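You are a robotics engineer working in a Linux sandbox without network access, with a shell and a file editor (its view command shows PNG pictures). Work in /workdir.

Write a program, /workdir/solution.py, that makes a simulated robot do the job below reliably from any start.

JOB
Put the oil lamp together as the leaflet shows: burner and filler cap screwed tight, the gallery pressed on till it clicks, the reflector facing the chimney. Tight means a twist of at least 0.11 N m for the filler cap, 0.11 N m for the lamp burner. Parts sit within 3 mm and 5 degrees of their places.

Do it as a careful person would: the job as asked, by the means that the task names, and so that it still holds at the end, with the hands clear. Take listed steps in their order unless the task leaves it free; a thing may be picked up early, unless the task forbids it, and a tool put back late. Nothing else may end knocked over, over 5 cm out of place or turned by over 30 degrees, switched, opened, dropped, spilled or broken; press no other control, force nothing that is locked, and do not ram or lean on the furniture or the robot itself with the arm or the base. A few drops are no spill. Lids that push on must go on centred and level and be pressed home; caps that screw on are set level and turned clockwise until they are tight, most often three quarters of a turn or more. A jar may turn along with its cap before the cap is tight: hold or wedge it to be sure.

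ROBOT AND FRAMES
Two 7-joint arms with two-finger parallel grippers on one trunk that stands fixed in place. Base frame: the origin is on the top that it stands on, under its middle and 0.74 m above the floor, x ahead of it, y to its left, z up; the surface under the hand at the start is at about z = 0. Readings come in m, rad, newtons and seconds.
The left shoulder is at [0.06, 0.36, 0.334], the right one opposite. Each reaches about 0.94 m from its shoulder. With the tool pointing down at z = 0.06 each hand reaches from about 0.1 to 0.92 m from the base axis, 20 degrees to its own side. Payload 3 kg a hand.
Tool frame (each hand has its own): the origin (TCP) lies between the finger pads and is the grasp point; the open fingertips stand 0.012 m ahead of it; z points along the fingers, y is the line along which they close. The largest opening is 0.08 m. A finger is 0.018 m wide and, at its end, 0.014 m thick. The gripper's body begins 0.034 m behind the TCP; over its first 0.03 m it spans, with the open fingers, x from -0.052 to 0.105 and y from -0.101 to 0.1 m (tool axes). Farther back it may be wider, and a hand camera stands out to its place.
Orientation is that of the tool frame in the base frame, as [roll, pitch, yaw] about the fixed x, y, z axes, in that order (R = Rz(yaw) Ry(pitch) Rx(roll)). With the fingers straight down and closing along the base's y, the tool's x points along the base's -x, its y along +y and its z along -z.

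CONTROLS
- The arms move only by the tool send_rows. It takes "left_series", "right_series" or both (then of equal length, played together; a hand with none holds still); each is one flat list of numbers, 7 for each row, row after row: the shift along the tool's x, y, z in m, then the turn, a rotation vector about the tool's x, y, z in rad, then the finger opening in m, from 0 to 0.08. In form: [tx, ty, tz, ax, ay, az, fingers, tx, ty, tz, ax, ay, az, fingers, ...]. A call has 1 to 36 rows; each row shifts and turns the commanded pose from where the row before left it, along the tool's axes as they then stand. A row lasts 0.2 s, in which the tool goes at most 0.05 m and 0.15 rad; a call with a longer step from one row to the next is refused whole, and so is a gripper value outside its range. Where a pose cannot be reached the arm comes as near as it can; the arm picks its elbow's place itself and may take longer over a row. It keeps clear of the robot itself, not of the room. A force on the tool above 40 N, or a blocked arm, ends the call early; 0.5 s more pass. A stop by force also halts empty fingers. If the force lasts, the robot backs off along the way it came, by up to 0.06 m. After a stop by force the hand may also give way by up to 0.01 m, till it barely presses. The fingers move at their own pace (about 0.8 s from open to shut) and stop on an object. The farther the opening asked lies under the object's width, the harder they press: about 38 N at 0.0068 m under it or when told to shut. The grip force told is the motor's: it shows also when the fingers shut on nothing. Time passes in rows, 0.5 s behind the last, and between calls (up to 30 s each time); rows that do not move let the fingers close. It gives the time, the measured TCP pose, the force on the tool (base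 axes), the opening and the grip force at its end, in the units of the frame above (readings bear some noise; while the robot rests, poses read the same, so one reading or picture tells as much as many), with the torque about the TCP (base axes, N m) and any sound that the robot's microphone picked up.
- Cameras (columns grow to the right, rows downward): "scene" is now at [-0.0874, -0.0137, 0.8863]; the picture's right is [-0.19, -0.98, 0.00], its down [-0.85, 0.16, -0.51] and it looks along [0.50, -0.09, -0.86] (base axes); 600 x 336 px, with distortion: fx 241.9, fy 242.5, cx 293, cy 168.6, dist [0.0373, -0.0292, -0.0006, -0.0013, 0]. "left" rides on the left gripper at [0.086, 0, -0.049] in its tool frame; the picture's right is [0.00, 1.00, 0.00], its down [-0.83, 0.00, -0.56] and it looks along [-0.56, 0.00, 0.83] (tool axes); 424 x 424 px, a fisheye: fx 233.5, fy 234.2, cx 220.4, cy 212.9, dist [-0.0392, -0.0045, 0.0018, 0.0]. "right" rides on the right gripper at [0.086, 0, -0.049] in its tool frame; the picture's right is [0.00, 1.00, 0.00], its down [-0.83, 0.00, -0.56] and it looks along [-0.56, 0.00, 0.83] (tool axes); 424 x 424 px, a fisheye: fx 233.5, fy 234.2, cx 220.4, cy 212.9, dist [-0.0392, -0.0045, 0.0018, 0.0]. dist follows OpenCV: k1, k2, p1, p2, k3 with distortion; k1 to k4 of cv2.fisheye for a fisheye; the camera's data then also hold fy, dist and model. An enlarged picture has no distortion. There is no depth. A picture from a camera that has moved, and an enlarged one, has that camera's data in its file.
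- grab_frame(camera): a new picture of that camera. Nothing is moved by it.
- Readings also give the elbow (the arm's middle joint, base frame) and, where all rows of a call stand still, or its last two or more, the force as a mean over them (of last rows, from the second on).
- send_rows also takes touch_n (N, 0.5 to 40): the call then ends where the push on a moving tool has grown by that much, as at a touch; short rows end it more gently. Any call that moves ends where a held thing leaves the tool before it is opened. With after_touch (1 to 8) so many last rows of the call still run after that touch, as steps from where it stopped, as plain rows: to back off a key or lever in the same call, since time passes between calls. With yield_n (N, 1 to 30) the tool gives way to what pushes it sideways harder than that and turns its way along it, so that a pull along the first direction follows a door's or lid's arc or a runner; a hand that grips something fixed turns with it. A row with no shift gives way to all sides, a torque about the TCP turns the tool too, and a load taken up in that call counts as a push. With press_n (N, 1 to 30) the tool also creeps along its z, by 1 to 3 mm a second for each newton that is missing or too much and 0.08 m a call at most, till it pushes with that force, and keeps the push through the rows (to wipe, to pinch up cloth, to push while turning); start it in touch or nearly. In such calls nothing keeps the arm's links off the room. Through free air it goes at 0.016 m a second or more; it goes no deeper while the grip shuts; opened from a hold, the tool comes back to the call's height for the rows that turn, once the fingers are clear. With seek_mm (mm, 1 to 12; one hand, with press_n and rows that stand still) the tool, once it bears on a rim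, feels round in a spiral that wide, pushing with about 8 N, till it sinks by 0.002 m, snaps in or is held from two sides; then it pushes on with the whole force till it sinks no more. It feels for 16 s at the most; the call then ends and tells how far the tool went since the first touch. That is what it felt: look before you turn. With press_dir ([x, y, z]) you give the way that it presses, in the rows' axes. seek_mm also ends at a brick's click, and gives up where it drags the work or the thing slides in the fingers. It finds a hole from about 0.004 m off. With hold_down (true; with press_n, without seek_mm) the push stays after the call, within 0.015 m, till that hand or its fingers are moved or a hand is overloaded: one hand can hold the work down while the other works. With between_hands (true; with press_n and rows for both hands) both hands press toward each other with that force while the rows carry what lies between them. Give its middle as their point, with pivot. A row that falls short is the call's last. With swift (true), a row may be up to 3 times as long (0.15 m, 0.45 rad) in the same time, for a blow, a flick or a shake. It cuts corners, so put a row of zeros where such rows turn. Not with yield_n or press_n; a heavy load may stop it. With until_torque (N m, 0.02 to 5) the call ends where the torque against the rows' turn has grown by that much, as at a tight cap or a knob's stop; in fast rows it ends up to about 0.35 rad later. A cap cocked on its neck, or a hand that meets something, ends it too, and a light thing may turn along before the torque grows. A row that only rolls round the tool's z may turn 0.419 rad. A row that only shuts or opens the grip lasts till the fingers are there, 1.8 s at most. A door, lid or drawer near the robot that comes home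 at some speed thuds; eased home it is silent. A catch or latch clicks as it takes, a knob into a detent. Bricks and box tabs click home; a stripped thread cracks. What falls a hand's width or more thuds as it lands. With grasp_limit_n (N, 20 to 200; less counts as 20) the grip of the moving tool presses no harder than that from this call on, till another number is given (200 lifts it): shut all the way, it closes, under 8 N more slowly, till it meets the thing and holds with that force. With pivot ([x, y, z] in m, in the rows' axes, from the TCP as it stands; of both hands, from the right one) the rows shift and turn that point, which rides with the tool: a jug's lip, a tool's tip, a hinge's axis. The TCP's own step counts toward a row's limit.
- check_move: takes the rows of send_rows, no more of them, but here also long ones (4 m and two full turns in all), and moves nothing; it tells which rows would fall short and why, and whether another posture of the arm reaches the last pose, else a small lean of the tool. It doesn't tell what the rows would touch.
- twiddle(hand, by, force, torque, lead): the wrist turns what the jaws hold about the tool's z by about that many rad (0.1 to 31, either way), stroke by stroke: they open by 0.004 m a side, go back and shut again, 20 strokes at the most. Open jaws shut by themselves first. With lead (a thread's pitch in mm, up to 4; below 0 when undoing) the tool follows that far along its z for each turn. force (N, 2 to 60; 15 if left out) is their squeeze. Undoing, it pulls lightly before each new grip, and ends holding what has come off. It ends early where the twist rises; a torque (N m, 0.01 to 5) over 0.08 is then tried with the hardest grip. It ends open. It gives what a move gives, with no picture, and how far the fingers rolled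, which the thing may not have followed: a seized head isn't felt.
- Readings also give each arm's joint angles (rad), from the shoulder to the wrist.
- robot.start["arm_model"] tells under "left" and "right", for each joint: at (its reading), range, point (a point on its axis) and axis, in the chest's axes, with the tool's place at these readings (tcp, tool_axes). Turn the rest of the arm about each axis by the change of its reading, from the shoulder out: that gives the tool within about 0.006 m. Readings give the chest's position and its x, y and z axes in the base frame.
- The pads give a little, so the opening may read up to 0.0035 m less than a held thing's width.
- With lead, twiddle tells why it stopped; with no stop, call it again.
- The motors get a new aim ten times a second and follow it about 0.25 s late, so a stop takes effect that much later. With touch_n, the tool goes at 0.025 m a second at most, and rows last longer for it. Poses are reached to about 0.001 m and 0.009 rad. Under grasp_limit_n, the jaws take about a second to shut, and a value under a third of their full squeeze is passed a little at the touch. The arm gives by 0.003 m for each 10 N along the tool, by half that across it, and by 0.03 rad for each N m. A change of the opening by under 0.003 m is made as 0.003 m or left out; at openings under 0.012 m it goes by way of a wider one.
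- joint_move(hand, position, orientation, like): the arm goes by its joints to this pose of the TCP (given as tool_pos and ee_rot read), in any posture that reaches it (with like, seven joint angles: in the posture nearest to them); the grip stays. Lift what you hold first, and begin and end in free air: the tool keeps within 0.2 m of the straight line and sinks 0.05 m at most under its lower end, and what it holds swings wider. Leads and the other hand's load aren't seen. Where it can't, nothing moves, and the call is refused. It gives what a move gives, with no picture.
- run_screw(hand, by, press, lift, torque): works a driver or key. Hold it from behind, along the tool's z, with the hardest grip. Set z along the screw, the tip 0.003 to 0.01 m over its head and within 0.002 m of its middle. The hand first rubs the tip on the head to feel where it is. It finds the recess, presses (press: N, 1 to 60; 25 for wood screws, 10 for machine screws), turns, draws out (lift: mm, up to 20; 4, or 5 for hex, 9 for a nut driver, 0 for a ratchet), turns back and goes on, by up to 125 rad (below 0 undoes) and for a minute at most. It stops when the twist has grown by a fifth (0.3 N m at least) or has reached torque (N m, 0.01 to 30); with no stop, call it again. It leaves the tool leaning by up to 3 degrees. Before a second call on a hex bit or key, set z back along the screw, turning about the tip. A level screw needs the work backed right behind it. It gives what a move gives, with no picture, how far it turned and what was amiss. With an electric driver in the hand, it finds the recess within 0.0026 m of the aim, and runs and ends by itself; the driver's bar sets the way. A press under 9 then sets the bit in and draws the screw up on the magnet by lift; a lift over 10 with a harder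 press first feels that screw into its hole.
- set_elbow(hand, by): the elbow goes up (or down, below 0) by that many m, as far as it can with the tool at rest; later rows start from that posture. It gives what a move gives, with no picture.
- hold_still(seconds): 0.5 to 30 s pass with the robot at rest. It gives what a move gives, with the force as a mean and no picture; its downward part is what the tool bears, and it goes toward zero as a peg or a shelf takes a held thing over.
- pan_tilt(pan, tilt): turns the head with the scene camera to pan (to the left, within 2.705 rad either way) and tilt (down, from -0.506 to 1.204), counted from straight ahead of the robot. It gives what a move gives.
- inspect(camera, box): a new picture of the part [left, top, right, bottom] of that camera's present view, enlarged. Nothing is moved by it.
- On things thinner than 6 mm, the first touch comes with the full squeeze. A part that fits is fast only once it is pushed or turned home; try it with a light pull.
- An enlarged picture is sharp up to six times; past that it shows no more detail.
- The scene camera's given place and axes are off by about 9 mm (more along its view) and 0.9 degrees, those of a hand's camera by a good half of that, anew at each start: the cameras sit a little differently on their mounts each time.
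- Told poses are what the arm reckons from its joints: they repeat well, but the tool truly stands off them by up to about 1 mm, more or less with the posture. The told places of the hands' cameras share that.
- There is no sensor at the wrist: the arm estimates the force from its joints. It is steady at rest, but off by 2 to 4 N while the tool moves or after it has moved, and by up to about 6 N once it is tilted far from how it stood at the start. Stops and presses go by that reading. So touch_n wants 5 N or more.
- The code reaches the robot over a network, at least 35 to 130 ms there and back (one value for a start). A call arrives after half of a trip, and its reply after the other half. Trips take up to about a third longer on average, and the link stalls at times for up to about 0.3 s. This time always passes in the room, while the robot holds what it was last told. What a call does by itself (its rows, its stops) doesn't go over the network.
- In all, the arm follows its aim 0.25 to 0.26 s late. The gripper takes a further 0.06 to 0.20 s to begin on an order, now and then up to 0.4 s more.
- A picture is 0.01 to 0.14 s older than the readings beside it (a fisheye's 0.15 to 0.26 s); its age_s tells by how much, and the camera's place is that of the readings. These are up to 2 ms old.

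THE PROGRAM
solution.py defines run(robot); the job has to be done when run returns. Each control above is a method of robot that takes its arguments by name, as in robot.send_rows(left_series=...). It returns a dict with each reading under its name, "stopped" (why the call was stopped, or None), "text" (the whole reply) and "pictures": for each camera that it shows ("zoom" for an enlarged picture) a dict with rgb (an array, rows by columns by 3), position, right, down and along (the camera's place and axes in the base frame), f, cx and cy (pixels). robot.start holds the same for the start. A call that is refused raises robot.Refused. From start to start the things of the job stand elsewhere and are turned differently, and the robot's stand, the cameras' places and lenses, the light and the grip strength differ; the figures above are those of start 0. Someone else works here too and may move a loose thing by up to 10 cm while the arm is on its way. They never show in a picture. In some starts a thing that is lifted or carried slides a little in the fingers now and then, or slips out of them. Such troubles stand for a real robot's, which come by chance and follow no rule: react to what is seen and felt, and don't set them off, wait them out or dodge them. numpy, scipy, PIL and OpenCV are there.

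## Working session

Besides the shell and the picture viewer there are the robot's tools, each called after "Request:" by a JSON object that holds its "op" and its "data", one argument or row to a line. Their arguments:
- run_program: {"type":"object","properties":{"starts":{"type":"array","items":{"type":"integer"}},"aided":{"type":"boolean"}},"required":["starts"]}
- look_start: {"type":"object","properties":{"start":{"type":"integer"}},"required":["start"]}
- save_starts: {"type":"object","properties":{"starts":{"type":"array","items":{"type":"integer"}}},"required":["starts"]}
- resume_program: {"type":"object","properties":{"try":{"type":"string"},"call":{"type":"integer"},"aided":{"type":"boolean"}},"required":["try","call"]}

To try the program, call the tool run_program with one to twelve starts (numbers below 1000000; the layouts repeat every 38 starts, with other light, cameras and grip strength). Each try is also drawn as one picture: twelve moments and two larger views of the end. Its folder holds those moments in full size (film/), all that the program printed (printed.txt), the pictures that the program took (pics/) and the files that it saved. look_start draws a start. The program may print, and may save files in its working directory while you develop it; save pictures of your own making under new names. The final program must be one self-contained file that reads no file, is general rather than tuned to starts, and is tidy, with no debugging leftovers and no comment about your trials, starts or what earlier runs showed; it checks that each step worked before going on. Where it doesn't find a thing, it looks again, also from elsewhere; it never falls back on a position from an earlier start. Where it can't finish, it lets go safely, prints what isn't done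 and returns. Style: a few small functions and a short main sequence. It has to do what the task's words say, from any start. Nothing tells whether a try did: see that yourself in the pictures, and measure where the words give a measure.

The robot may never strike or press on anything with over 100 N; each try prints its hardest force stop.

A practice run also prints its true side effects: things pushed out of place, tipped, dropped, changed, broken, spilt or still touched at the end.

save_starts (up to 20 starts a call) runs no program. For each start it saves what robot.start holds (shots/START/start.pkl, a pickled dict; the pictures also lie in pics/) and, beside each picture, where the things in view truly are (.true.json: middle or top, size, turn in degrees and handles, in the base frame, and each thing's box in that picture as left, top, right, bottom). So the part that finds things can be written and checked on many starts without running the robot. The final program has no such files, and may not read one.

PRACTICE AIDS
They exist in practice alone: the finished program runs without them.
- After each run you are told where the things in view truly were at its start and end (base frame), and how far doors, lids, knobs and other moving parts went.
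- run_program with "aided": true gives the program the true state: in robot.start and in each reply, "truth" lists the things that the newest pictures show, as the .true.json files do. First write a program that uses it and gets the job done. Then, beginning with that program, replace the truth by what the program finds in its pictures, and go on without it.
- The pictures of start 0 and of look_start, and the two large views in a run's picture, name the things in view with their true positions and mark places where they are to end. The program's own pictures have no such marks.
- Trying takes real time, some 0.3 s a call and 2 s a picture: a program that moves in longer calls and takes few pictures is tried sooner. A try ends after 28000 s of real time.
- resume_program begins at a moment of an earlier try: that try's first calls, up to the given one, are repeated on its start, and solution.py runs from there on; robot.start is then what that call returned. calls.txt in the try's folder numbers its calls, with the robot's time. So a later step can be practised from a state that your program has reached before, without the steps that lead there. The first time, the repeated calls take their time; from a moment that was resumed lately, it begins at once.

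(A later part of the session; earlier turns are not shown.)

Request:
{"op": "run_program", "data": {
  "starts": [207,208,210,211,213,215,217,218,219,220],
  "aided": true
}}

```text
start 207: the program ran to its end; ended at 1326 s after 803 calls; force stops 0; side effects: none; picture: runs/032_start207/film.png
truly, at the start (base frame, m): oil lamp font middle [0.19, 0.099, 0.056], turned -132.0 degrees; filler sieve middle [0.293, 0.489, 0.011], turned -26.0 degrees; round wick middle [0.306, 0.41, 0.045], turned -100.0 degrees; flame spreader middle [0.529, 0.351, 0.014], turned -34.0 degrees; glass chimney middle [0.179, -0.203, 0.075], turned 47.0 degrees; lamp reflector middle [0.362, -0.118, 0.097], turned -107.0 degrees; filler cap middle [0.485, 0.107, 0.013], turned 75.0 degrees; lamp burner middle [0.432, 0.471, 0.022], turned 10.0 degrees; chimney gallery middle [0.367, 0.023, 0.013], turned 85.0 degrees; lamp leaflet middle [0.658, 0.091, 0.133], turned -101.0 degrees; lamp parts rack middle [0.293, 0.341, 0.008], turned -100.0 degrees; slotted block middle [0.365, -0.119, 0.018], turned -107.0 degrees
truly, at the end (base frame, m): oil lamp font middle [0.19, 0.098, 0.056], turned -132.0 degrees; filler sieve middle [0.237, 0.433, 0.01], turned -39.0 degrees; round wick middle [0.178, 0.095, 0.071], turned -38.0 degrees; flame spreader middle [0.178, 0.096, 0.112], turned -56.0 degrees; glass chimney middle [0.178, 0.095, 0.169], turned 133.0 degrees; lamp reflector middle [0.24, 0.041, 0.111], turned -133.0 degrees; filler cap middle [0.139, 0.053, 0.079], turned 110.0 degrees; lamp burner middle [0.178, 0.096, 0.085], turned -79.0 degrees; chimney gallery middle [0.178, 0.096, 0.102], turned 43.0 degrees
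filler sieve: there is no clear way to grip it
filler sieve: there is no clear way to grip it
filler sieve: there is no clear way to grip it
filler sieve: there is no clear way to grip it
filler sieve: there is no clear way to grip it
FAILED: filler sieve
  ! LOST 135 271.0 6.8 [520.2  115.55 195.61]
filler cap: it has slipped from the fingers
filler cap: it has slipped from the fingers
reflector: it has slipped from the fingers
real 4359 cpu 357 calls 803

start 208: the program ran to its end; ended at 731 s after 460 calls; force stops 0; side effects: none; picture: runs/032_start208/film.png
truly, at the start (base frame, m): oil lamp font middle [0.369, 0.028, 0.056], turned -54.0 degrees; filler sieve middle [0.229, 0.314, 0.011], turned 166.0 degrees; round wick middle [0.404, 0.387, 0.045], turned -94.0 degrees; flame spreader middle [0.329, 0.292, 0.014], turned -86.0 degrees; glass chimney middle [0.291, -0.33, 0.075], turned -47.0 degrees; lamp reflector middle [0.515, -0.177, 0.097], turned -71.0 degrees; filler cap middle [0.494, 0.205, 0.013], turned -34.0 degrees; lamp burner middle [0.263, 0.208, 0.022], turned -126.0 degrees; chimney gallery middle [0.135, -0.035, 0.013], turned 11.0 degrees; lamp parts rack middle [0.399, 0.318, 0.008], turned -94.0 degrees; lamp leaflet middle [0.645, 0.129, 0.133], turned -93.0 degrees; slotted block middle [0.518, -0.176, 0.018], turned -71.0 degrees
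truly, at the end (base frame, m): oil lamp font middle [0.369, 0.028, 0.056], turned -54.0 degrees; filler sieve middle [0.221, 0.338, 0.01], turned -172.0 degrees; round wick middle [0.369, 0.015, 0.071], turned -153.0 degrees; flame spreader middle [0.37, 0.015, 0.112], turned -170.0 degrees; glass chimney middle [0.291, -0.33, 0.075], turned -47.0 degrees; lamp reflector middle [0.436, 0.063, 0.111], turned -53.0 degrees; filler cap middle [0.403, -0.031, 0.079], turned -120.0 degrees; lamp burner middle [0.501, 0.488, 0.023], turned 165.0 degrees; chimney gallery middle [0.135, -0.035, 0.013], turned 11.0 degrees
filler sieve: the arm does not get there
filler sieve: the arm does not get there
filler sieve: the arm does not get there
filler sieve: the arm does not get there
filler sieve: the arm does not get there
FAILED: filler sieve
burner: it is not where it was seen
burner: the lamp is not where it was seen
burner: the lamp is not where it was seen
burner: the lamp is not where it was seen
burner: the lamp is not where it was seen
FAILED: burner
real 2420 cpu 179 calls 460

start 210: the program ran to its end; ended at 965 s after 617 calls; force stops 0; side effects: none; picture: runs/032_start210/film.png
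truly, at the start (base frame, m): oil lamp font middle [0.181, -0.049, 0.056], turned -5.0 degrees; filler sieve middle [0.429, -0.107, 0.011], turned 143.0 degrees; round wick middle [0.46, 0.198, 0.045], turned -94.0 degrees; flame spreader middle [0.371, -0.159, 0.014], turned -16.0 degrees; glass chimney middle [0.244, -0.24, 0.075], turned -96.0 degrees; lamp reflector middle [0.409, -0.414, 0.097], turned -54.0 degrees; filler cap middle [0.362, 0.163, 0.013], turned -117.0 degrees; lamp burner middle [0.346, -0.054, 0.022], turned 98.0 degrees; chimney gallery middle [0.365, -0.243, 0.013], turned -8.0 degrees; lamp leaflet middle [0.653, -0.048, 0.133], turned -89.0 degrees; lamp parts rack middle [0.456, 0.128, 0.008], turned -94.0 degrees; slotted block middle [0.411, -0.412, 0.018], turned -54.0 degrees
truly, at the end (base frame, m): oil lamp font middle [0.182, -0.048, 0.056], turned -4.0 degrees; filler sieve middle [0.249, -0.059, 0.076], turned -2.0 degrees; round wick middle [0.191, -0.056, 0.071], turned -146.0 degrees; flame spreader middle [0.191, -0.055, 0.112], turned 46.0 degrees; glass chimney middle [0.19, -0.055, 0.169], turned -84.0 degrees; lamp reflector middle [0.197, 0.027, 0.111], turned -4.0 degrees; filler cap middle [0.249, -0.06, 0.079], turned 104.0 degrees; lamp burner middle [0.191, -0.056, 0.085], turned 123.0 degrees; chimney gallery middle [0.191, -0.056, 0.102], turned 18.0 degrees
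real 3348 cpu 223 calls 617

start 211: the program ran to its end; ended at 926 s after 483 calls; force stops 1, the hardest at 40 N; side effects: none; picture: runs/032_start211/film.png
truly, at the start (base frame, m): oil lamp font middle [0.167, -0.141, 0.056], turned -160.0 degrees; filler sieve middle [0.408, -0.056, 0.011], turned -150.0 degrees; round wick middle [0.37, 0.312, 0.045], turned -89.0 degrees; flame spreader middle [0.241, 0.074, 0.014], turned 148.0 degrees; glass chimney middle [0.356, -0.192, 0.075], turned -151.0 degrees; lamp reflector middle [0.469, -0.285, 0.097], turned -103.0 degrees; filler cap middle [0.565, 0.359, 0.013], turned -33.0 degrees; lamp burner middle [0.279, 0.218, 0.022], turned -151.0 degrees; chimney gallery middle [0.359, 0.05, 0.013], turned -10.0 degrees; lamp leaflet middle [0.64, 0.088, 0.133], turned -108.0 degrees; slotted block middle [0.472, -0.286, 0.018], turned -103.0 degrees; lamp parts rack middle [0.372, 0.242, 0.008], turned -89.0 degrees
truly, at the end (base frame, m): oil lamp font middle [0.166, -0.14, 0.056], turned -161.0 degrees; filler sieve middle [0.133, 0.118, 0.01], turned 37.0 degrees; round wick middle [0.155, -0.136, 0.071], turned -70.0 degrees; flame spreader middle [0.154, -0.137, 0.112], turned -119.0 degrees; glass chimney middle [0.356, -0.192, 0.075], turned -151.0 degrees; lamp reflector middle [0.181, -0.215, 0.111], turned -163.0 degrees; filler cap middle [0.099, -0.155, 0.079], turned 161.0 degrees; lamp burner middle [0.22, 0.115, 0.022], turned 91.0 degrees; chimney gallery middle [0.359, 0.05, 0.013], turned -10.0 degrees
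filler sieve: there is no clear route
filler sieve: there is no clear route
filler sieve: there is no clear route
filler sieve: there is no clear route
filler sieve: there is no clear route
FAILED: filler sieve
burner: the fingers missed it
burner: the fingers missed it
burner: it is not where it was seen
burner: the fingers missed it
burner: the fingers missed it
FAILED: burner
flame spreader: the fingers missed it
flame spreader: the fingers missed it
real 3417 cpu 391 calls 483

start 213: the program ran to its end; ended at 2543 s after 1245 calls; force stops 2, the hardest at 45 N; side effects: none; picture: runs/032_start213/film.png
truly, at the start (base frame, m): oil lamp font middle [0.398, -0.133, 0.056], turned -89.0 degrees; filler sieve middle [0.112, -0.036, 0.011], turned -62.0 degrees; round wick middle [0.345, 0.15, 0.045], turned -112.0 degrees; flame spreader middle [0.165, -0.058, 0.014], turned 80.0 degrees; glass chimney middle [0.225, -0.277, 0.075], turned 155.0 degrees; lamp reflector middle [0.389, -0.312, 0.097], turned -64.0 degrees; filler cap middle [0.512, 0.216, 0.013], turned 94.0 degrees; lamp burner middle [0.476, 0.104, 0.022], turned -83.0 degrees; chimney gallery middle [0.223, -0.128, 0.013], turned 16.0 degrees; lamp leaflet middle [0.654, -0.176, 0.133], turned -89.0 degrees; slotted block middle [0.392, -0.311, 0.018], turned -64.0 degrees; lamp parts rack middle [0.319, 0.085, 0.008], turned -112.0 degrees
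truly, at the end (base frame, m): 
ler cap
burner: the fingers missed it
burner: the fingers missed it
burner: the fingers missed it
burner: the fingers missed it
burner: the fingers missed it
FAILED: burner
flame spreader: the lamp is not where it was seen
flame spreader: the lamp is not where it was seen
flame spreader: the lamp is not where it was seen
flame spreader: the lamp is not where it was seen
flame spreader: the lamp is not where it was seen
FAILED: flame spreader
reflector: it is nowhere to be seen
FAILED: reflector
real 8731 cpu 528 calls 1245

start 215: the program ran to its end; ended at 1290 s after 795 calls; force stops 0; side effects: none; picture: runs/032_start215/film.png
truly, at the start (base frame, m): oil lamp font middle [0.212, -0.027, 0.056], turned -70.0 degrees; filler sieve middle [0.389, -0.002, 0.011], turned 20.0 degrees; round wick middle [0.461, 0.195, 0.045], turned -83.0 degrees; flame spreader middle [0.38, 0.077, 0.014], turned -144.0 degrees; glass chimney middle [0.43, -0.1, 0.075], turned -81.0 degrees; lamp reflector middle [0.304, -0.273, 0.097], turned -119.0 degrees; filler cap middle [0.117, 0.2, 0.013], turned -64.0 degrees; lamp burner middle [0.323, 0.128, 0.022], turned 85.0 degrees; chimney gallery middle [0.165, -0.207, 0.013], turned 102.0 degrees; lamp leaflet middle [0.66, -0.178, 0.133], turned -100.0 degrees; lamp parts rack middle [0.469, 0.125, 0.008], turned -83.0 degrees
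truly, at the end (base frame, m): 
filler sieve: the fingers missed it
filler sieve: it is not where it was seen
filler sieve: the fingers missed it
filler sieve: it is not where it was seen
filler sieve: the fingers missed it
FAILED: filler sieve
  ! LOST 273 527.3 8.4 [461.65 195.83 162.1 ]
wick: it has slipped from the fingers
reflector: it is nowhere to be seen
FAILED: reflector
real 4179 cpu 319 calls 795

start 217: the program ran to its end; ended at 997 s after 596 calls; force stops 0; side effects: none; picture: runs/032_start217/film.png
truly, at the start (base frame, m): oil lamp font middle [0.232, -0.088, 0.056], turned -112.0 degrees; filler sieve middle [0.085, 0.139, 0.011], turned -87.0 degrees; round wick middle [0.31, 0.252, 0.045], turned -74.0 degrees; flame spreader middle [0.399, -0.162, 0.014], turned 78.0 degrees; glass chimney middle [0.216, -0.403, 0.075], turned 103.0 degrees; lamp reflector middle [0.36, -0.356, 0.097], turned -70.0 degrees; filler cap middle [0.147, 0.102, 0.013], turned -67.0 degrees; lamp burner middle [0.462, 0.129, 0.022], turned 34.0 degrees; chimney gallery middle [0.195, -0.289, 0.013], turned -20.0 degrees; lamp leaflet middle [0.58, -0.151, 0.133], turned -90.0 degrees; slotted block middle [0.363, -0.355, 0.018], turned -70.0 degrees
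truly, at the end (base frame, m): oil lamp font middle [0.232, -0.088, 0.056], turned -112.0 degrees; round wick middle [0.221, -0.095, 0.071], turned -172.0 degrees; flame spreader middle [0.221, -0.094, 0.112], turned -145.0 degrees; glass chimney middle [0.112, -0.485, 0.031], turned 146.0 degrees; lamp reflector middle [0.289, -0.421, 0.023], turned -33.0 degrees; filler cap middle [0.2, -0.148, 0.079], turned -142.0 degrees; lamp burner middle [0.557, 0.066, 0.023], turned 0.0 degrees; chimney gallery middle [0.195, -0.289, 0.013], turned -20.0 degrees
burner: it is not where it was seen
burner: there is no clear way to grip it
burner: there is no clear way to grip it
burner: there is no clear way to grip it
burner: there is no clear way to grip it
FAILED: burner
reflector: it is nowhere to be seen
FAILED: reflector
real 3011 cpu 288 calls 596

start 218: the program ran to its end; ended at 1754 s after 941 calls; force stops 0; side effects: none; picture: runs/032_start218/film.png
truly, at the start (base frame, m): oil lamp font middle [0.322, 0.17, 0.056], turned -49.0 degrees; filler sieve middle [0.234, 0.426, 0.011], turned 67.0 degrees; round wick middle [0.38, 0.535, 0.045], turned -83.0 degrees; flame spreader middle [0.539, 0.361, 0.014], turned 64.0 degrees; glass chimney middle [0.136, -0.153, 0.075], turned -174.0 degrees; lamp reflector middle [0.4, -0.048, 0.097], turned -71.0 degrees; filler cap middle [0.101, 0.169, 0.013], turned -22.0 degrees; lamp burner middle [0.247, 0.354, 0.022], turned -27.0 degrees; chimney gallery middle [0.284, -0.072, 0.013], turned -45.0 degrees; lamp leaflet middle [0.621, 0.063, 0.133], turned -80.0 degrees; lamp parts rack middle [0.389, 0.466, 0.008], turned -83.0 degrees; slotted block middle [0.403, -0.047, 0.018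], turned -71.0 degrees
truly, at the end (base frame, m): 
t is not where it was seen
  ! LOST 297 444.7 17.6 [ 93.3  191.18  84.2 ]
filler cap: it has slipped from the fingers
filler cap: it does not go in as it was held
filler cap: it does not go in as it was held
filler cap: it has slipped from the fingers
FAILED: filler cap
flame spreader: it has slipped from the fingers
flame spreader: the fingers missed it
flame spreader: the fingers missed it
flame spreader: the fingers missed it
flame spreader: it is not where it was seen
FAILED: flame spreader
real 7095 cpu 336 calls 941

start 219: the program ran to its end; ended at 1049 s after 639 calls; force stops 0; side effects: none; picture: runs/032_start219/film.png
truly, at the start (base frame, m): oil lamp font middle [0.257, -0.108, 0.056], turned -155.0 degrees; filler sieve middle [0.304, 0.316, 0.011], turned -150.0 degrees; round wick middle [0.471, 0.114, 0.045], turned -92.0 degrees; flame spreader middle [0.258, 0.059, 0.014], turned 83.0 degrees; glass chimney middle [0.229, -0.444, 0.075], turned 35.0 degrees; lamp reflector middle [0.461, -0.375, 0.097], turned -89.0 degrees; filler cap middle [0.419, 0.301, 0.013], turned 57.0 degrees; lamp burner middle [0.346, 0.058, 0.022], turned 73.0 degrees; chimney gallery middle [0.458, -0.203, 0.013], turned 36.0 degrees; slotted block middle [0.464, -0.375, 0.018], turned -89.0 degrees; lamp leaflet middle [0.673, -0.086, 0.133], turned -95.0 degrees; lamp parts rack middle [0.468, 0.044, 0.008], turned -92.0 degrees
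truly, at the end (base frame, m): oil lamp font middle [0.256, -0.107, 0.056], turned -157.0 degrees; round wick middle [0.244, -0.105, 0.071], turned -129.0 degrees; flame spreader middle [0.225, 0.0, 0.014], turned -173.0 degrees; glass chimney middle [0.244, -0.104, 0.169], turned 112.0 degrees; lamp reflector middle [0.278, -0.181, 0.111], turned -157.0 degrees; filler cap middle [0.191, -0.128, 0.079], turned -25.0 degrees; lamp burner middle [0.244, -0.105, 0.085], turned -39.0 degrees; chimney gallery middle [0.244, -0.105, 0.102], turned 84.0 degrees
flame spreader: the fingers missed it
flame spreader: it is not where it was seen
flame spreader: the fingers missed it
flame spreader: it is not where it was seen
flame spreader: the fingers missed it
FAILED: flame spreader
real 3493 cpu 300 calls 639

start 220: the program ran to its end; ended at 1120 s after 757 calls; force stops 0; side effects: none; picture: runs/032_start220/film.png
truly, at the start (base frame, m): oil lamp font middle [0.23, 0.081, 0.056], turned -90.0 degrees; filler sieve middle [0.256, 0.326, 0.011], turned 134.0 degrees; round wick middle [0.383, 0.261, 0.045], turned -88.0 degrees; flame spreader middle [0.322, 0.428, 0.014], turned 65.0 degrees; glass chimney middle [0.44, -0.409, 0.075], turned 102.0 degrees; lamp reflector middle [0.339, -0.258, 0.097], turned -79.0 degrees; filler cap middle [0.446, 0.058, 0.013], turned -171.0 degrees; lamp burner middle [0.525, 0.239, 0.022], turned -55.0 degrees; chimney gallery middle [0.213, -0.184, 0.013], turned -63.0 degrees; slotted block middle [0.342, -0.257, 0.018], turned -79.0 degrees; lamp leaflet middle [0.6, -0.027, 0.133], turned -95.0 degrees; lamp parts rack middle [0.386, 0.191, 0.008], turned -88.0 degrees
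truly, at the end (base frame, m): oil lamp font middle [0.23, 0.08, 0.056], turned -90.0 degrees; filler sieve middle [0.223, 0.013, 0.076], turned -165.0 degrees; round wick middle [0.223, 0.07, 0.071], turned -83.0 degrees; flame spreader middle [0.223, 0.07, 0.112], turned -2.0 degrees; glass chimney middle [0.224, 0.071, 0.169], turned -153.0 degrees; lamp reflector middle [0.241, -0.294, 0.022], turned -66.0 degrees; filler cap middle [0.224, 0.012, 0.079], turned 170.0 degrees; lamp burner middle [0.223, 0.07, 0.085], turned -88.0 degrees; chimney gallery middle [0.223, 0.07, 0.102], turned -93.0 degrees
reflector: it is nowhere to be seen
FAILED: reflector
real 3641 cpu 249 calls 757
```

```bash
cd /workdir; ls; ls src dev; wc -l src/*.py; ls runs | tail -30
```

```text
alltruth.txt
dev
pics
runs
shots
solution.py
src
src_v1
src_v2
src_v3
start0
dev:
__pycache__
aided.py
base.py
build.py
c1.py
cal0.pkl
cal30.pkl
d1.py
d1a.txt
d1b.txt
d2.py
d3.py
d4.py
d5.py
e1.py
e2.py
e3.py
e4.py
f1.py
final.py
g1.py
lamp.py
m1.py
m2.py
m3.py
m4.py
m5.py
meas.py
mode.txt
mont.py
p1.py
p2.py
p3.py
p4.py
p5.py
p6.py
q1.py
q2.py
r1.py
s1.py
s2.py
s3.py
s4.py
s5.py
s6.py
sh.py
show.py
stress.py
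sub.py
t1.py
t10.py
t11.py
t12.py
t2.py
t3.py
t4.py
t5.py
t6.py
t7.py
t8.py
t9.py
top.py
truth.py
tune.py
tune2.py
viz.py
wrap_aided.py
wrap_real.py
x1.py
x2.py
x3.py
x4.py

src:
a_head.py
b_shapes.py
c_fit.py
d_arm.py
e_parts.py
f_robot.py
g_cell.py
h_look.py
i_find.py
j_job.py
   80 src/a_head.py
  179 src/b_shapes.py
  187 src/c_fit.py
  114 src/d_arm.py
   59 src/e_parts.py
  123 src/f_robot.py
  175 src/g_cell.py
  177 src/h_look.py
  150 src/i_find.py
  284 src/j_job.py
 1528 total
025_start191
025_start192
026_start191
026_start192
027_start194
027_start195
027_start196
027_start197
027_start198
027_start199
027_start200
027_start202
027_start203
027_start204
027_start205
027_start206
028_start198
029_start199
030_start198
031_start199
032_start207
032_start208
032_start210
032_start211
032_start213
032_start215
032_start217
032_start218
032_start219
032_start220
```

```bash
cd /workdir; cat src/a_head.py src/b_shapes.py src/c_fit.py
```

```text
"""Put the oil lamp together as its leaflet shows.

Lengths are in millimetres and angles in radians; a pose is a 4 x 4 matrix in the base frame.
Things are found by colour and then measured by fitting the edges of their shapes to pictures.
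"""
from contextlib import suppress
from copy import copy
from dataclasses import dataclass, replace
from functools import cached_property
from itertools import islice, product

import cv2
import numpy as np
from numpy.linalg import inv, norm
from scipy.ndimage import gaussian_filter1d, map_coordinates
from scipy.sparse.csgraph import dijkstra
from scipy.spatial import ConvexHull
from scipy.spatial.distance import cdist
from scipy.spatial.transform import Rotation


class Trouble(Exception):
    """A step did not go as meant."""


# ---------------------------------------------------------------- poses

UP = np.array([0, 0, 1.0])


def pose(shift=(0, 0, 0), turn=(0, 0, 0)):
    """Pose, or stack of poses, from a shift and a rotation vector."""
    shift, turn = np.broadcast_arrays(np.asarray(shift, float), np.asarray(turn, float))
    result = np.tile(np.eye(4), shift.shape[:-1] + (1, 1))
    matrices = Rotation.from_rotvec(turn.reshape(-1, 3).copy()).as_matrix()
    result[..., :3, :3] = matrices.reshape(shift.shape + (3,))
    result[..., :3, 3] = shift
    return result


def spin(axis, angle):
    """Turn about the x, y or z axis."""
    return pose(turn=np.multiply.outer(angle, np.eye(3)["xyz".index(axis)]))


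def raised(frame, height):
    return pose(height * UP) @ frame


def moved(frame, points):
    return points @ frame[..., :3, :3].swapaxes(-1, -2) + frame[..., None, :3, 3]


def nudged(start, pivot, change):
    """`start` after a shift and turn (six numbers) given in the frame `pivot`."""
    return pivot @ pose(change[..., :3], change[..., 3:]) @ inv(pivot) @ start


def rotation_vector(frame):
    return Rotation.from_matrix(frame[:3, :3]).as_rotvec()


def heading(frame):
    return np.arctan2(frame[1, 0], frame[0, 0])


def close(a, b, distance, angle):
    return norm((a - b)[:3, 3]) < distance and norm(rotation_vector(inv(a) @ b)) < angle


def along_polyline(corners, step):
    """Evenly spread points on a polyline, and its direction at each."""
    points, directions = [], []
    for a, b in zip(corners[:-1], corners[1:]):
        count = int(np.ceil(norm(b - a) / step))
        points.append(a + np.outer((np.arange(count) + 0.5) / count, b - a))
        directions.append(np.tile((b - a) / norm(b - a), (count, 1)))
    return np.vstack(points), np.vstack(directions)


# ---------------------------------------------------------------- shapes

class Solid:
    """A flat outline (counter-clockwise) that is swept into a body and stands at `place`."""

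    def __init__(self, outline, colour, place=np.eye(4)):
        self.outline = np.array([*outline, outline[0]], float)
        self.colour, self.place = colour, place
        self.corner = self.outline.min(0) - 1
        self.cell = np.ptp(self.outline, axis=0).max() / 800
        cells = ((self.outline - self.corner) / self.cell).round().astype(np.int32)
        mask = cv2.fillPoly(np.zeros(cells.max(0)[::-1] + 3, np.uint8), [cells], 1)
        self.mask = cv2.erode(mask, np.ones((3, 3), np.uint8)) > 0

    @cached_property
    def skin(self):
        """Points on its surface, in the frame of the shape that it belongs to."""
        return moved(self.place, self.surface(np.clip(np.ptp(self.outline, axis=0).max() / 12, 5, 15)))

    def in_outline(self, u, v):
        rows = np.clip((v - self.corner[1]) / self.cell + 0.5, 0, self.mask.shape[0] - 1)
        columns = np.clip((u - self.corner[0]) / self.cell + 0.5, 0, self.mask.shape[1] - 1)
        return self.mask[rows.astype(int), columns.astype(int)]


class Turned(Solid):
    """An outline (r, z) turned about z. `rims` are the circles (r, z) that show as edges."""

    def __init__(self, outline, colour, rims=(), place=np.eye(4)):
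        super().__init__(outline, colour, place)
        self.rims = rims

    def contains(self, points):
        return self.in_outline(np.hypot(points[..., 0], points[..., 1]) + self.cell * 2, points[..., 2])

    @staticmethod
    def circle(radius, height, step):
        angle = np.linspace(0, 2 * np.pi, int(2 * np.pi * radius / step) + 6, endpoint=False)
        cos, sin = np.cos(angle), np.sin(angle)
        return np.c_[radius * cos, radius * sin, height + 0 * cos], np.c_[-sin, cos, 0 * cos]

    def surface(self, step):
        rings = np.vstack([self.outline, along_polyline(self.outline, step)[0]])
        return np.vstack([self.circle(r, z, step)[0] for r, z in rings])

    def edges(self, eye, step):
        """Points and directions of the rims and of the outline as seen from `eye`."""
        found = [self.circle(r, z, step) for r, z in self.rims]
        sides = np.diff(self.outline, axis=0)[:, ::-1] * (1, -1)
        for corner, *normals in zip(self.outline[1:], sides, np.roll(sides, -1, axis=0)):
            if corner[0] > 0 and all(norm(corner - rim) > 0.5 for rim in self.rims):
                points, directions = self.circle(*corner, step)
                facing = np.c_[points[:, :2] @ eye[:2] / corner[0] - corner[0], eye[2] - points[:, 2]] @ np.transpose(normals)
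                found.append((points[facing.prod(1) < 0], directions[facing.prod(1) < 0]))
        (r, z), (dr, dz) = (a.T for a in along_polyline(self.outline, step))
        cosine = (r + dr / np.maximum(dz, 1e-6) * (eye[2] - z)) / np.hypot(*eye[:2])
        grazed = (abs(cosine) < 1) & (dz > 0.1)
        r, z, dr, dz, cosine = (a[grazed] for a in (r, z, dr, dz, cosine))
        for side in (-1, 1):
            angle = np.arctan2(eye[1], eye[0]) + side * np.arccos(cosine)
            cos, sin = np.cos(angle), np.sin(angle)
            found.append((np.c_[r * cos, r * sin, z], np.c_[dr * cos, dr * sin, dz]))
        return found


class Prism(Solid):
    """An outline (x, z) drawn out along y from `front` to `back`."""

    def __init__(self, outline, front, back, colour, place=np.eye(4)):
        super().__init__(outline, colour, place)
        self.front, self.back = front, back

    def contains(self, points):
        x, y, z = np.moveaxis(points, -1, 0)
        return self.in_outline(x, z) & (y > self.front + 0.1) & (y < self.back - 0.1)

    def surface(self, step):
        ring = np.vstack([self.outline, along_polyline(self.outline, step)[0]])
        layers = np.linspace(self.front, self.back, int((self.back - self.front) / step) + 2)
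        return np.vstack([np.insert(ring, 1, y, axis=1) for y in layers])

    def edges(self, eye, step):
        ends = [np.insert(self.outline, 1, y, axis=1) for y in (self.front, self.back)]
        lines = ends + [np.array(pair) for pair in zip(ends[0][1:], ends[1][1:])]
        return [along_polyline(line, step) for line in lines]


def box(x, y, z, colour, place=np.eye(4)):
    return Prism([(x[0], z[0]), (x[1], z[0]), (x[1], z[1]), (x[0], z[1])], *y, colour, place)


class Shape:
    """A thing made of solids."""

    def __init__(self, *solids):
        self.solids = solids

    def plus(self, other, place):
        """This shape with another one fixed to it."""
        added = [copy(solid) for solid in other.solids]
        for solid in added:
            solid.skin, solid.place = moved(place, solid.skin), place @ solid.place
        return Shape(*self.solids, *added)

    @cached_property
    def surface(self):
        return np.vstack([solid.skin for solid in self.solids])

    @cached_property
    def bounds(self):
        """Lowest and highest corner of each solid."""
        return [(solid.skin.min(0), solid.skin.max(0)) for solid in self.solids]

    @cached_property
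    def middle(self):
        return (self.surface.min(0) + self.surface.max(0)) / 2

    @cached_property
    def radius(self):
        return norm(self.surface - self.middle, axis=1).max()

    def hides(self, points):
        """Which of the points lie inside opaque material."""
        inside = np.zeros(points.shape[:-1], bool)
        near = norm(points - self.middle, axis=-1) < self.radius + 1
        for solid in self.solids:
            if solid.colour != "glass":
                inside[near] |= solid.contains(moved(inv(solid.place), points[near]))
        return inside

    def edges(self, eye, step):
        found = [(moved(s.place, points), directions @ s.place[:3, :3].T) for s in self.solids
                 for points, directions in s.edges(moved(inv(s.place), eye)[0], step)]
        return [np.vstack(column) for column in zip(*found)]


NECK = pose((57.9, 0, 0))
SLOT = pose((0, 86.6, 0))
FONT = Shape(
    Turned([(0, 0), (78, 0), (79.7, 3), (79.6, 50.2), (79, 53.6), (77.7, 55.4), (74, 56.8), (0, 62)], "red"),
    Turned([(10.3, 60), (16.45, 60), (16.45, 77.3), (10.3, 77.6)], "brass", [(16.45, 77.3), (10.3, 77.6)]),
    Turned([(4.05, 60), (5.9, 60), (5.9, 111.8), (4.05, 111.8)], "brass", [(5.65, 111.8), (4.05, 111.8)]),
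    Turned([(7.8, 56), (11.4, 56), (11.4, 77.3), (7.8, 77.6)], "brass", [(11.4, 77.3), (7.8, 77.6)], NECK),
    Prism([(-16, -7.5), (16, -7.5), (16, 6.9), (12.1, 6.9), (12.1, -3.5), (-12.1, -3.5), (-12.1, 6.9), (-16, 6.9)],
          -51.6, -6, "brass", SLOT @ spin("x", -np.pi / 2)),
    box((-16, 16), (3.5, 6.9), (6, 51.6), "brass", SLOT),
    Turned([(0, 80), (1.4, 80), (1.4, 103.5), (7.4, 103.5), (7.4, 107.4), (0, 107.4)], "brass",
           [(7.4, 103.5), (7.4, 107.4)], spin("z", 3.578) @ pose((0, 0, 44)) @ spin("y", np.pi / 2)))
SIEVE = Shape(Turned(
    [(0, 0), (5.4, 0), (7.4, 3), (7.4, 13), (10.75, 13), (10.75, 22), (6.95, 22), (6.95, 13.5), (0, 13.5)],
    "steel", [(5.4, 0), (10.75, 13), (10.75, 22), (6.95, 22)]))
CAP = Shape(Turned(
    [(12.2, 0), (15.87, 0), (15.87, 23.9), (12, 25.4), (0, 26), (0, 22), (12.2, 22)],
    "brass", [(12.2, 0), (15.87, 0), (15.87, 22), (15.87, 23.9)]))
WICK = Shape(
    Turned([(6.45, 0), (8.4, 0), (9.55, 1.5), (9.55, 67), (6.45, 67)], "brass", [(6.45, 0), (8.4, 0)]),
    Turned([(6.45, 67), (9.62, 67), (9.62, 82), (6.45, 82)], "steel", [(9.62, 66.8), (9.42, 82), (6.45, 82)]))
BURNER = Shape(Turned(
    [(17, 0), (22.85, 0), (22.85, 26), (15.9, 26), (15.9, 44), (10.35, 44), (10.35, 16), (17, 16)],
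    "brass", [(17, 0), (22.85, 0), (22.85, 16), (22.8, 26), (15.9, 26), (15.85, 44), (10.35, 44)]))
SPREADER = Shape(Turned(
    [(0, 0), (2.1, 0), (3.55, 2), (3.55, 14), (9, 14), (9, 27), (6.5, 28), (0, 28)],
    "brass", [(2.1, 0), (9, 14), (9, 27)]))
GALLERY = Shape(Turned(
    [(16.4, 0), (29.07, 0), (29.07, 14.4), (27, 14.4), (25, 10), (25, 5), (16.4, 5)],
    "steel", [(16.4, 0), (29.07, 0), (29.07, 5), (29.07, 14.4), (16.4, 5)]))
CHIMNEY = Shape(Turned(
    [(0, 0), (24.5, 0), (24.5, 24), (34.4, 55), (34.4, 68.5), (21, 118), (21, 150), (0, 150)],
    "glass", [(24.5, 0), (21, 150), (18.85, 150)]))
DISC = pose((0, -4.6, 135))
REFLECTOR = Shape(
    Prism([(-8, 0), (8, 0), (11, 4.5), (11, 152), (-11, 152), (-11, 4.5)], -2.5, 2.5, "brass"),
    Prism([(50 * np.cos(a), 50 * np.sin(a)) for a in np.arange(16) * np.pi / 8], -2.1, 2.1, "mirror", DISC))
BLOCK = Shape(box((-45, 45), (-35, 35), (0, 36), "wood"))
RACK = Shape(box((-95, 95), (-30, 30), (0, 16), "wood"))
POST = Shape(box((-65, 72), (-28, 28), (0, 97), "robot"))
LEAFLET = Shape(Prism([(-96, 0), (96, 0), (57, 265)], -210, 210, "paper"))


# ---------------------------------------------------------------- fitting shapes to pictures

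def camera_pose(picture):
    axes = np.c_[picture["right"], picture["down"], picture["along"]]
    return pose(1000 * np.array(picture["position"]), Rotation.from_matrix(axes).as_rotvec())


def view_of(picture, correction=np.eye(4), screens=()):
    centre = np.array([picture["cx"], picture["cy"]])
    return View(picture["rgb"], picture["f"], centre, camera_pose(picture) @ correction, screens)


class View:
    """A picture without distortion. `screens` are the (shape, pose) pairs that may hide things in it."""

    def __init__(self, rgb, focal, centre, place, screens=()):
        self.rgb, self.focal, self.centre, self.pose, self.screens = rgb, focal, centre, place, list(screens)
        self.size = np.array(rgb.shape[1::-1])

    @property
    def eye(self):
        return self.pose[:3, 3]

    def reduced(self, scale):
        """The same view with fewer pixels."""
        if scale >= 1:
            return self
        rgb = cv2.resize(self.rgb, None, fx=scale, fy=scale, interpolation=cv2.INTER_AREA)
        return View(rgb, self.focal * scale, (self.centre + 0.5) * scale - 0.5, self.pose, self.screens)

    def around(self, pixels, margin):
        """The part of the view that holds these pixels, or lies nearest to them."""
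        low = (pixels.min(0) - margin).clip(0, self.size - margin).astype(int)
        high = (pixels.max(0) + margin).clip(margin).astype(int)
        return View(self.rgb[low[1]:high[1], low[0]:high[0]], self.focal, self.centre - low, self.pose, self.screens)

    def project(self, points):
        local = (points - self.eye) @ self.pose[:3, :3]
        return self.centre + self.focal * local[..., :2] / np.maximum(local[..., 2:], 1)

    def covers(self, pixels):
        return ((pixels > 3) & (pixels < self.size - 4)).all(-1)

    def on_level(self, pixel, height):
        """The point at that height that shows at this pixel."""
        ray = self.pose[:3, :3] @ np.r_[(pixel - self.centre) / self.focal, 1]
        return self.eye + ray * (height - self.eye[2]) / ray[2]

    def pixel_size(self, points):
        return np.median((points - self.eye) @ self.pose[:3, 2]) / self.focal

    def sees(self, points, shape, place):
        """Which of these points of a placed shape are in the picture and not hidden."""
        rays = self.eye - points
        length = norm(rays, axis=1, keepdims=True)
        steps = 0.5 + np.linspace(0, 1, 90) ** 2 * np.minimum(length - 25, 200)
        samples = points[:, None] + steps[..., None] * (rays / length)[:, None]
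        seen = self.covers(self.project(points))
        for screen, where in [(shape, place)] + [s for s in self.screens if s[0] is not shape]:
            seen[seen] = ~screen.hides(moved(inv(where), samples[seen])).any(1)
        return seen

    def edges(self, shape, place, spacing=4):
        """The visible edge points of a placed shape (in its own frame) and their normals in the picture."""
        step = spacing * self.pixel_size(moved(place, shape.middle))
        points, directions = shape.edges(moved(inv(place), self.eye)[0], step)
        seen = self.sees(moved(place, points), shape, place)
        points, directions = points[seen], directions[seen]
        tangents = self.project(moved(place, points + 0.1 * directions)) - self.project(moved(place, points))
        return points, tangents[:, ::-1] * (1, -1) / (norm(tangents, axis=1, keepdims=True) + 1e-9)

    @cached_property
    def strengths(self):
        """Edge strength for each of 12 directions of the normal."""
        smooth = cv2.GaussianBlur(np.sqrt(self.rgb.astype(np.float32) + 4), (0, 0), 1.0)
        gx, gy = (cv2.Sobel(smooth, cv2.CV_32F, *order) / 8 for order in ((1, 0), (0, 1)))
        xx, xy, yy = (gx * gx).sum(2), (gx * gy).sum(2), (gy * gy).sum(2)
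        across = np.sqrt(np.abs([xx * c * c + 2 * xy * c * s + yy * s * s for c, s in
                                 ((np.cos(a), np.sin(a)) for a in np.arange(12) * np.pi / 12)], dtype=np.float32))
        return np.maximum(across - np.roll(across, 6, axis=0), 0)

    @cached_property
    def support(self):
        """From 0 to 1: how well an edge is borne out at or next to each pixel."""
        return np.array([cv2.GaussianBlur(s * s / (s * s + 0.12 ** 2), (0, 0), 1.0) for s in self.strengths])

    @staticmethod
    def direction_index(normals):
        return np.round(np.arctan2(normals[:, 1], normals[:, 0]) * 12 / np.pi).astype(int) % 12

    def score(self, points, normals, places):
        """Mean support of the edges, for each of a stack of poses."""
        pixels = self.project(moved(places, points))
        u, v = np.moveaxis(np.clip(pixels + 0.5, 0, self.size - 1).astype(int), -1, 0)
        return (self.support[self.direction_index(normals), v, u] * self.covers(pixels)).sum(-1) / max(len(points), 20)

    def match(self, shape, place, reach):
        """Pair the shape's edge points with the picture's nearest strong edges."""
        points, normals = self.edges(shape, place)
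        unit = max(0.6, 0.15 / self.pixel_size(moved(place, shape.middle)))
        offsets = np.linspace(-reach, reach, 61) * unit
        probes = self.project(moved(place, points))[:, None] + offsets[:, None] * normals[:, None]
        layers = np.broadcast_to(self.direction_index(normals)[:, None], probes.shape[:2])
        profile = map_coordinates(self.strengths, [layers, probes[..., 1], probes[..., 0]], order=1)
        profile = gaussian_filter1d(profile, 15 / (reach * unit), axis=1, mode="nearest")
        peaks = (profile[:, 1:-1] > profile[:, :-2]) & (profile[:, 1:-1] >= profile[:, 2:])
        merit = peaks * profile[:, 1:-1] * np.exp(-(offsets[1:-1] / (reach * unit)) ** 2)
        best, strength = merit.argmax(1) + 1, merit.max(1, initial=0)
        weights = strength ** 2 / (strength ** 2 + 0.1 ** 2) / unit
        return points, probes[np.arange(len(points)), best], normals * weights[:, None]

    def misfit(self, matches, place):
        points, pixels, normals = matches
        return ((self.project(moved(place, points)) - pixels) * normals).sum(1)


def robust_solve(misfits, spread, change, rounds=3):
    """Least squares that discounts stray edges; `spread` is each unknown's expected size."""
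    steps = np.diag(spread)[spread > 0]
    for _ in range(rounds):
        misfit = misfits(change)
        slopes = np.array([misfits(change + 1e-3 * step) - misfit for step in steps]) * 1e3
        weighted = slopes * 0.1 / (1 + misfit ** 2)
        pull = weighted @ misfit + change[spread > 0] / spread[spread > 0]
        change = change - np.linalg.solve(weighted @ slopes.T + np.eye(len(steps)), pull) @ steps
    return change


def search(view, shape, guess, span, pivot=None, tries=15000):
    """The best-supported pose on ever finer grids that reach `span` (shift, turn) around the guess."""
    pivot, span = guess if pivot is None else pivot, np.array(span, float)
    while True:
        points, normals = view.edges(shape, guess, 8)
        if len(points) < 10:
            return guess
        pixels = view.project(moved(nudged(guess, pivot, 1e-3 * np.eye(7, 6)), points))
        reach = 1000 * span * norm(pixels[:6] - pixels[6], axis=2).mean(1)
        step = max(2.0, (np.prod(2 * reach[reach > 0]) / tries) ** (1 / (reach > 0).sum()))
        counts = np.ceil(reach / step).astype(int)
        places = nudged(guess, pivot, np.array(list(product(*map(np.linspace, -span, span, 2 * counts + 1)))))
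        coarse = view.reduced(2 / step)
        scores = np.concatenate([coarse.score(points, normals, part) for part in np.array_split(places, 10)])
        best = places[scores.argmax()]
        if step == 2:
            return best
        guess, pivot, span = best, best @ inv(guess) @ pivot, span * np.minimum(1.5 / np.maximum(counts, 1), 0.7)


def refine(views, shape, guess, spread, pivot=None, start=None):
    """The pose near the guess whose edges lie best on the pictures' edges."""
    pivot = guess if pivot is None else pivot
    offset = np.eye(4) if start is None else inv(pivot) @ start @ inv(guess) @ pivot
    change, spread = np.r_[offset[:3, 3], rotation_vector(offset)], np.array(spread, float)
    for reach in (6, 4, 3, 2.5):
        matches = [view.match(shape, nudged(guess, pivot, change), reach) for view in views]

        def misfits(x):
            place = nudged(guess, pivot, x)
            return np.concatenate([view.misfit(m, place) for view, m in zip(views, matches)])
        change = robust_solve(misfits, spread, change)
    return nudged(guess, pivot, change)


def agreement(view, shape, place):
    """From 0 to 1: how well the picture bears out a placed shape. Glass shows fainter edges."""
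    return float(view.score(*view.edges(shape, place), place)) * (1.25 if shape is CHIMNEY else 1)


def calibrate(views, shape, places):
    """The camera's offset from its told place, and the shape's pose, from views around it.

    `places` are the poses that fit each view alone."""
    spread, change = np.array([6, 6, 6, 0.015, 0.015, 0.015, 15, 15, 0.3, 0, 0, 0.1]), np.zeros(12)
    anchor, told = pose((*places[0][:2, 3], 0), (0, 0, heading(places[0]))), [view.pose for view in views]

    def misfits(x):
        for view, camera in zip(views, told):
            view.pose = camera @ pose(x[:3], x[3:6])
        return np.concatenate([view.misfit(m, anchor @ pose(x[6:9], x[9:])) for view, m in zip(views, matches)])
    for rounds in (12, 4, 4):
        matches = [view.match(shape, place, 2.5) for view, place in zip(views, places)]
        change = robust_solve(misfits, spread, change, rounds)
        misfits(change)
        places = [anchor @ pose(change[6:9], change[9:])] * len(views)
    return pose(change[:3], change[3:6]), places[0]
```

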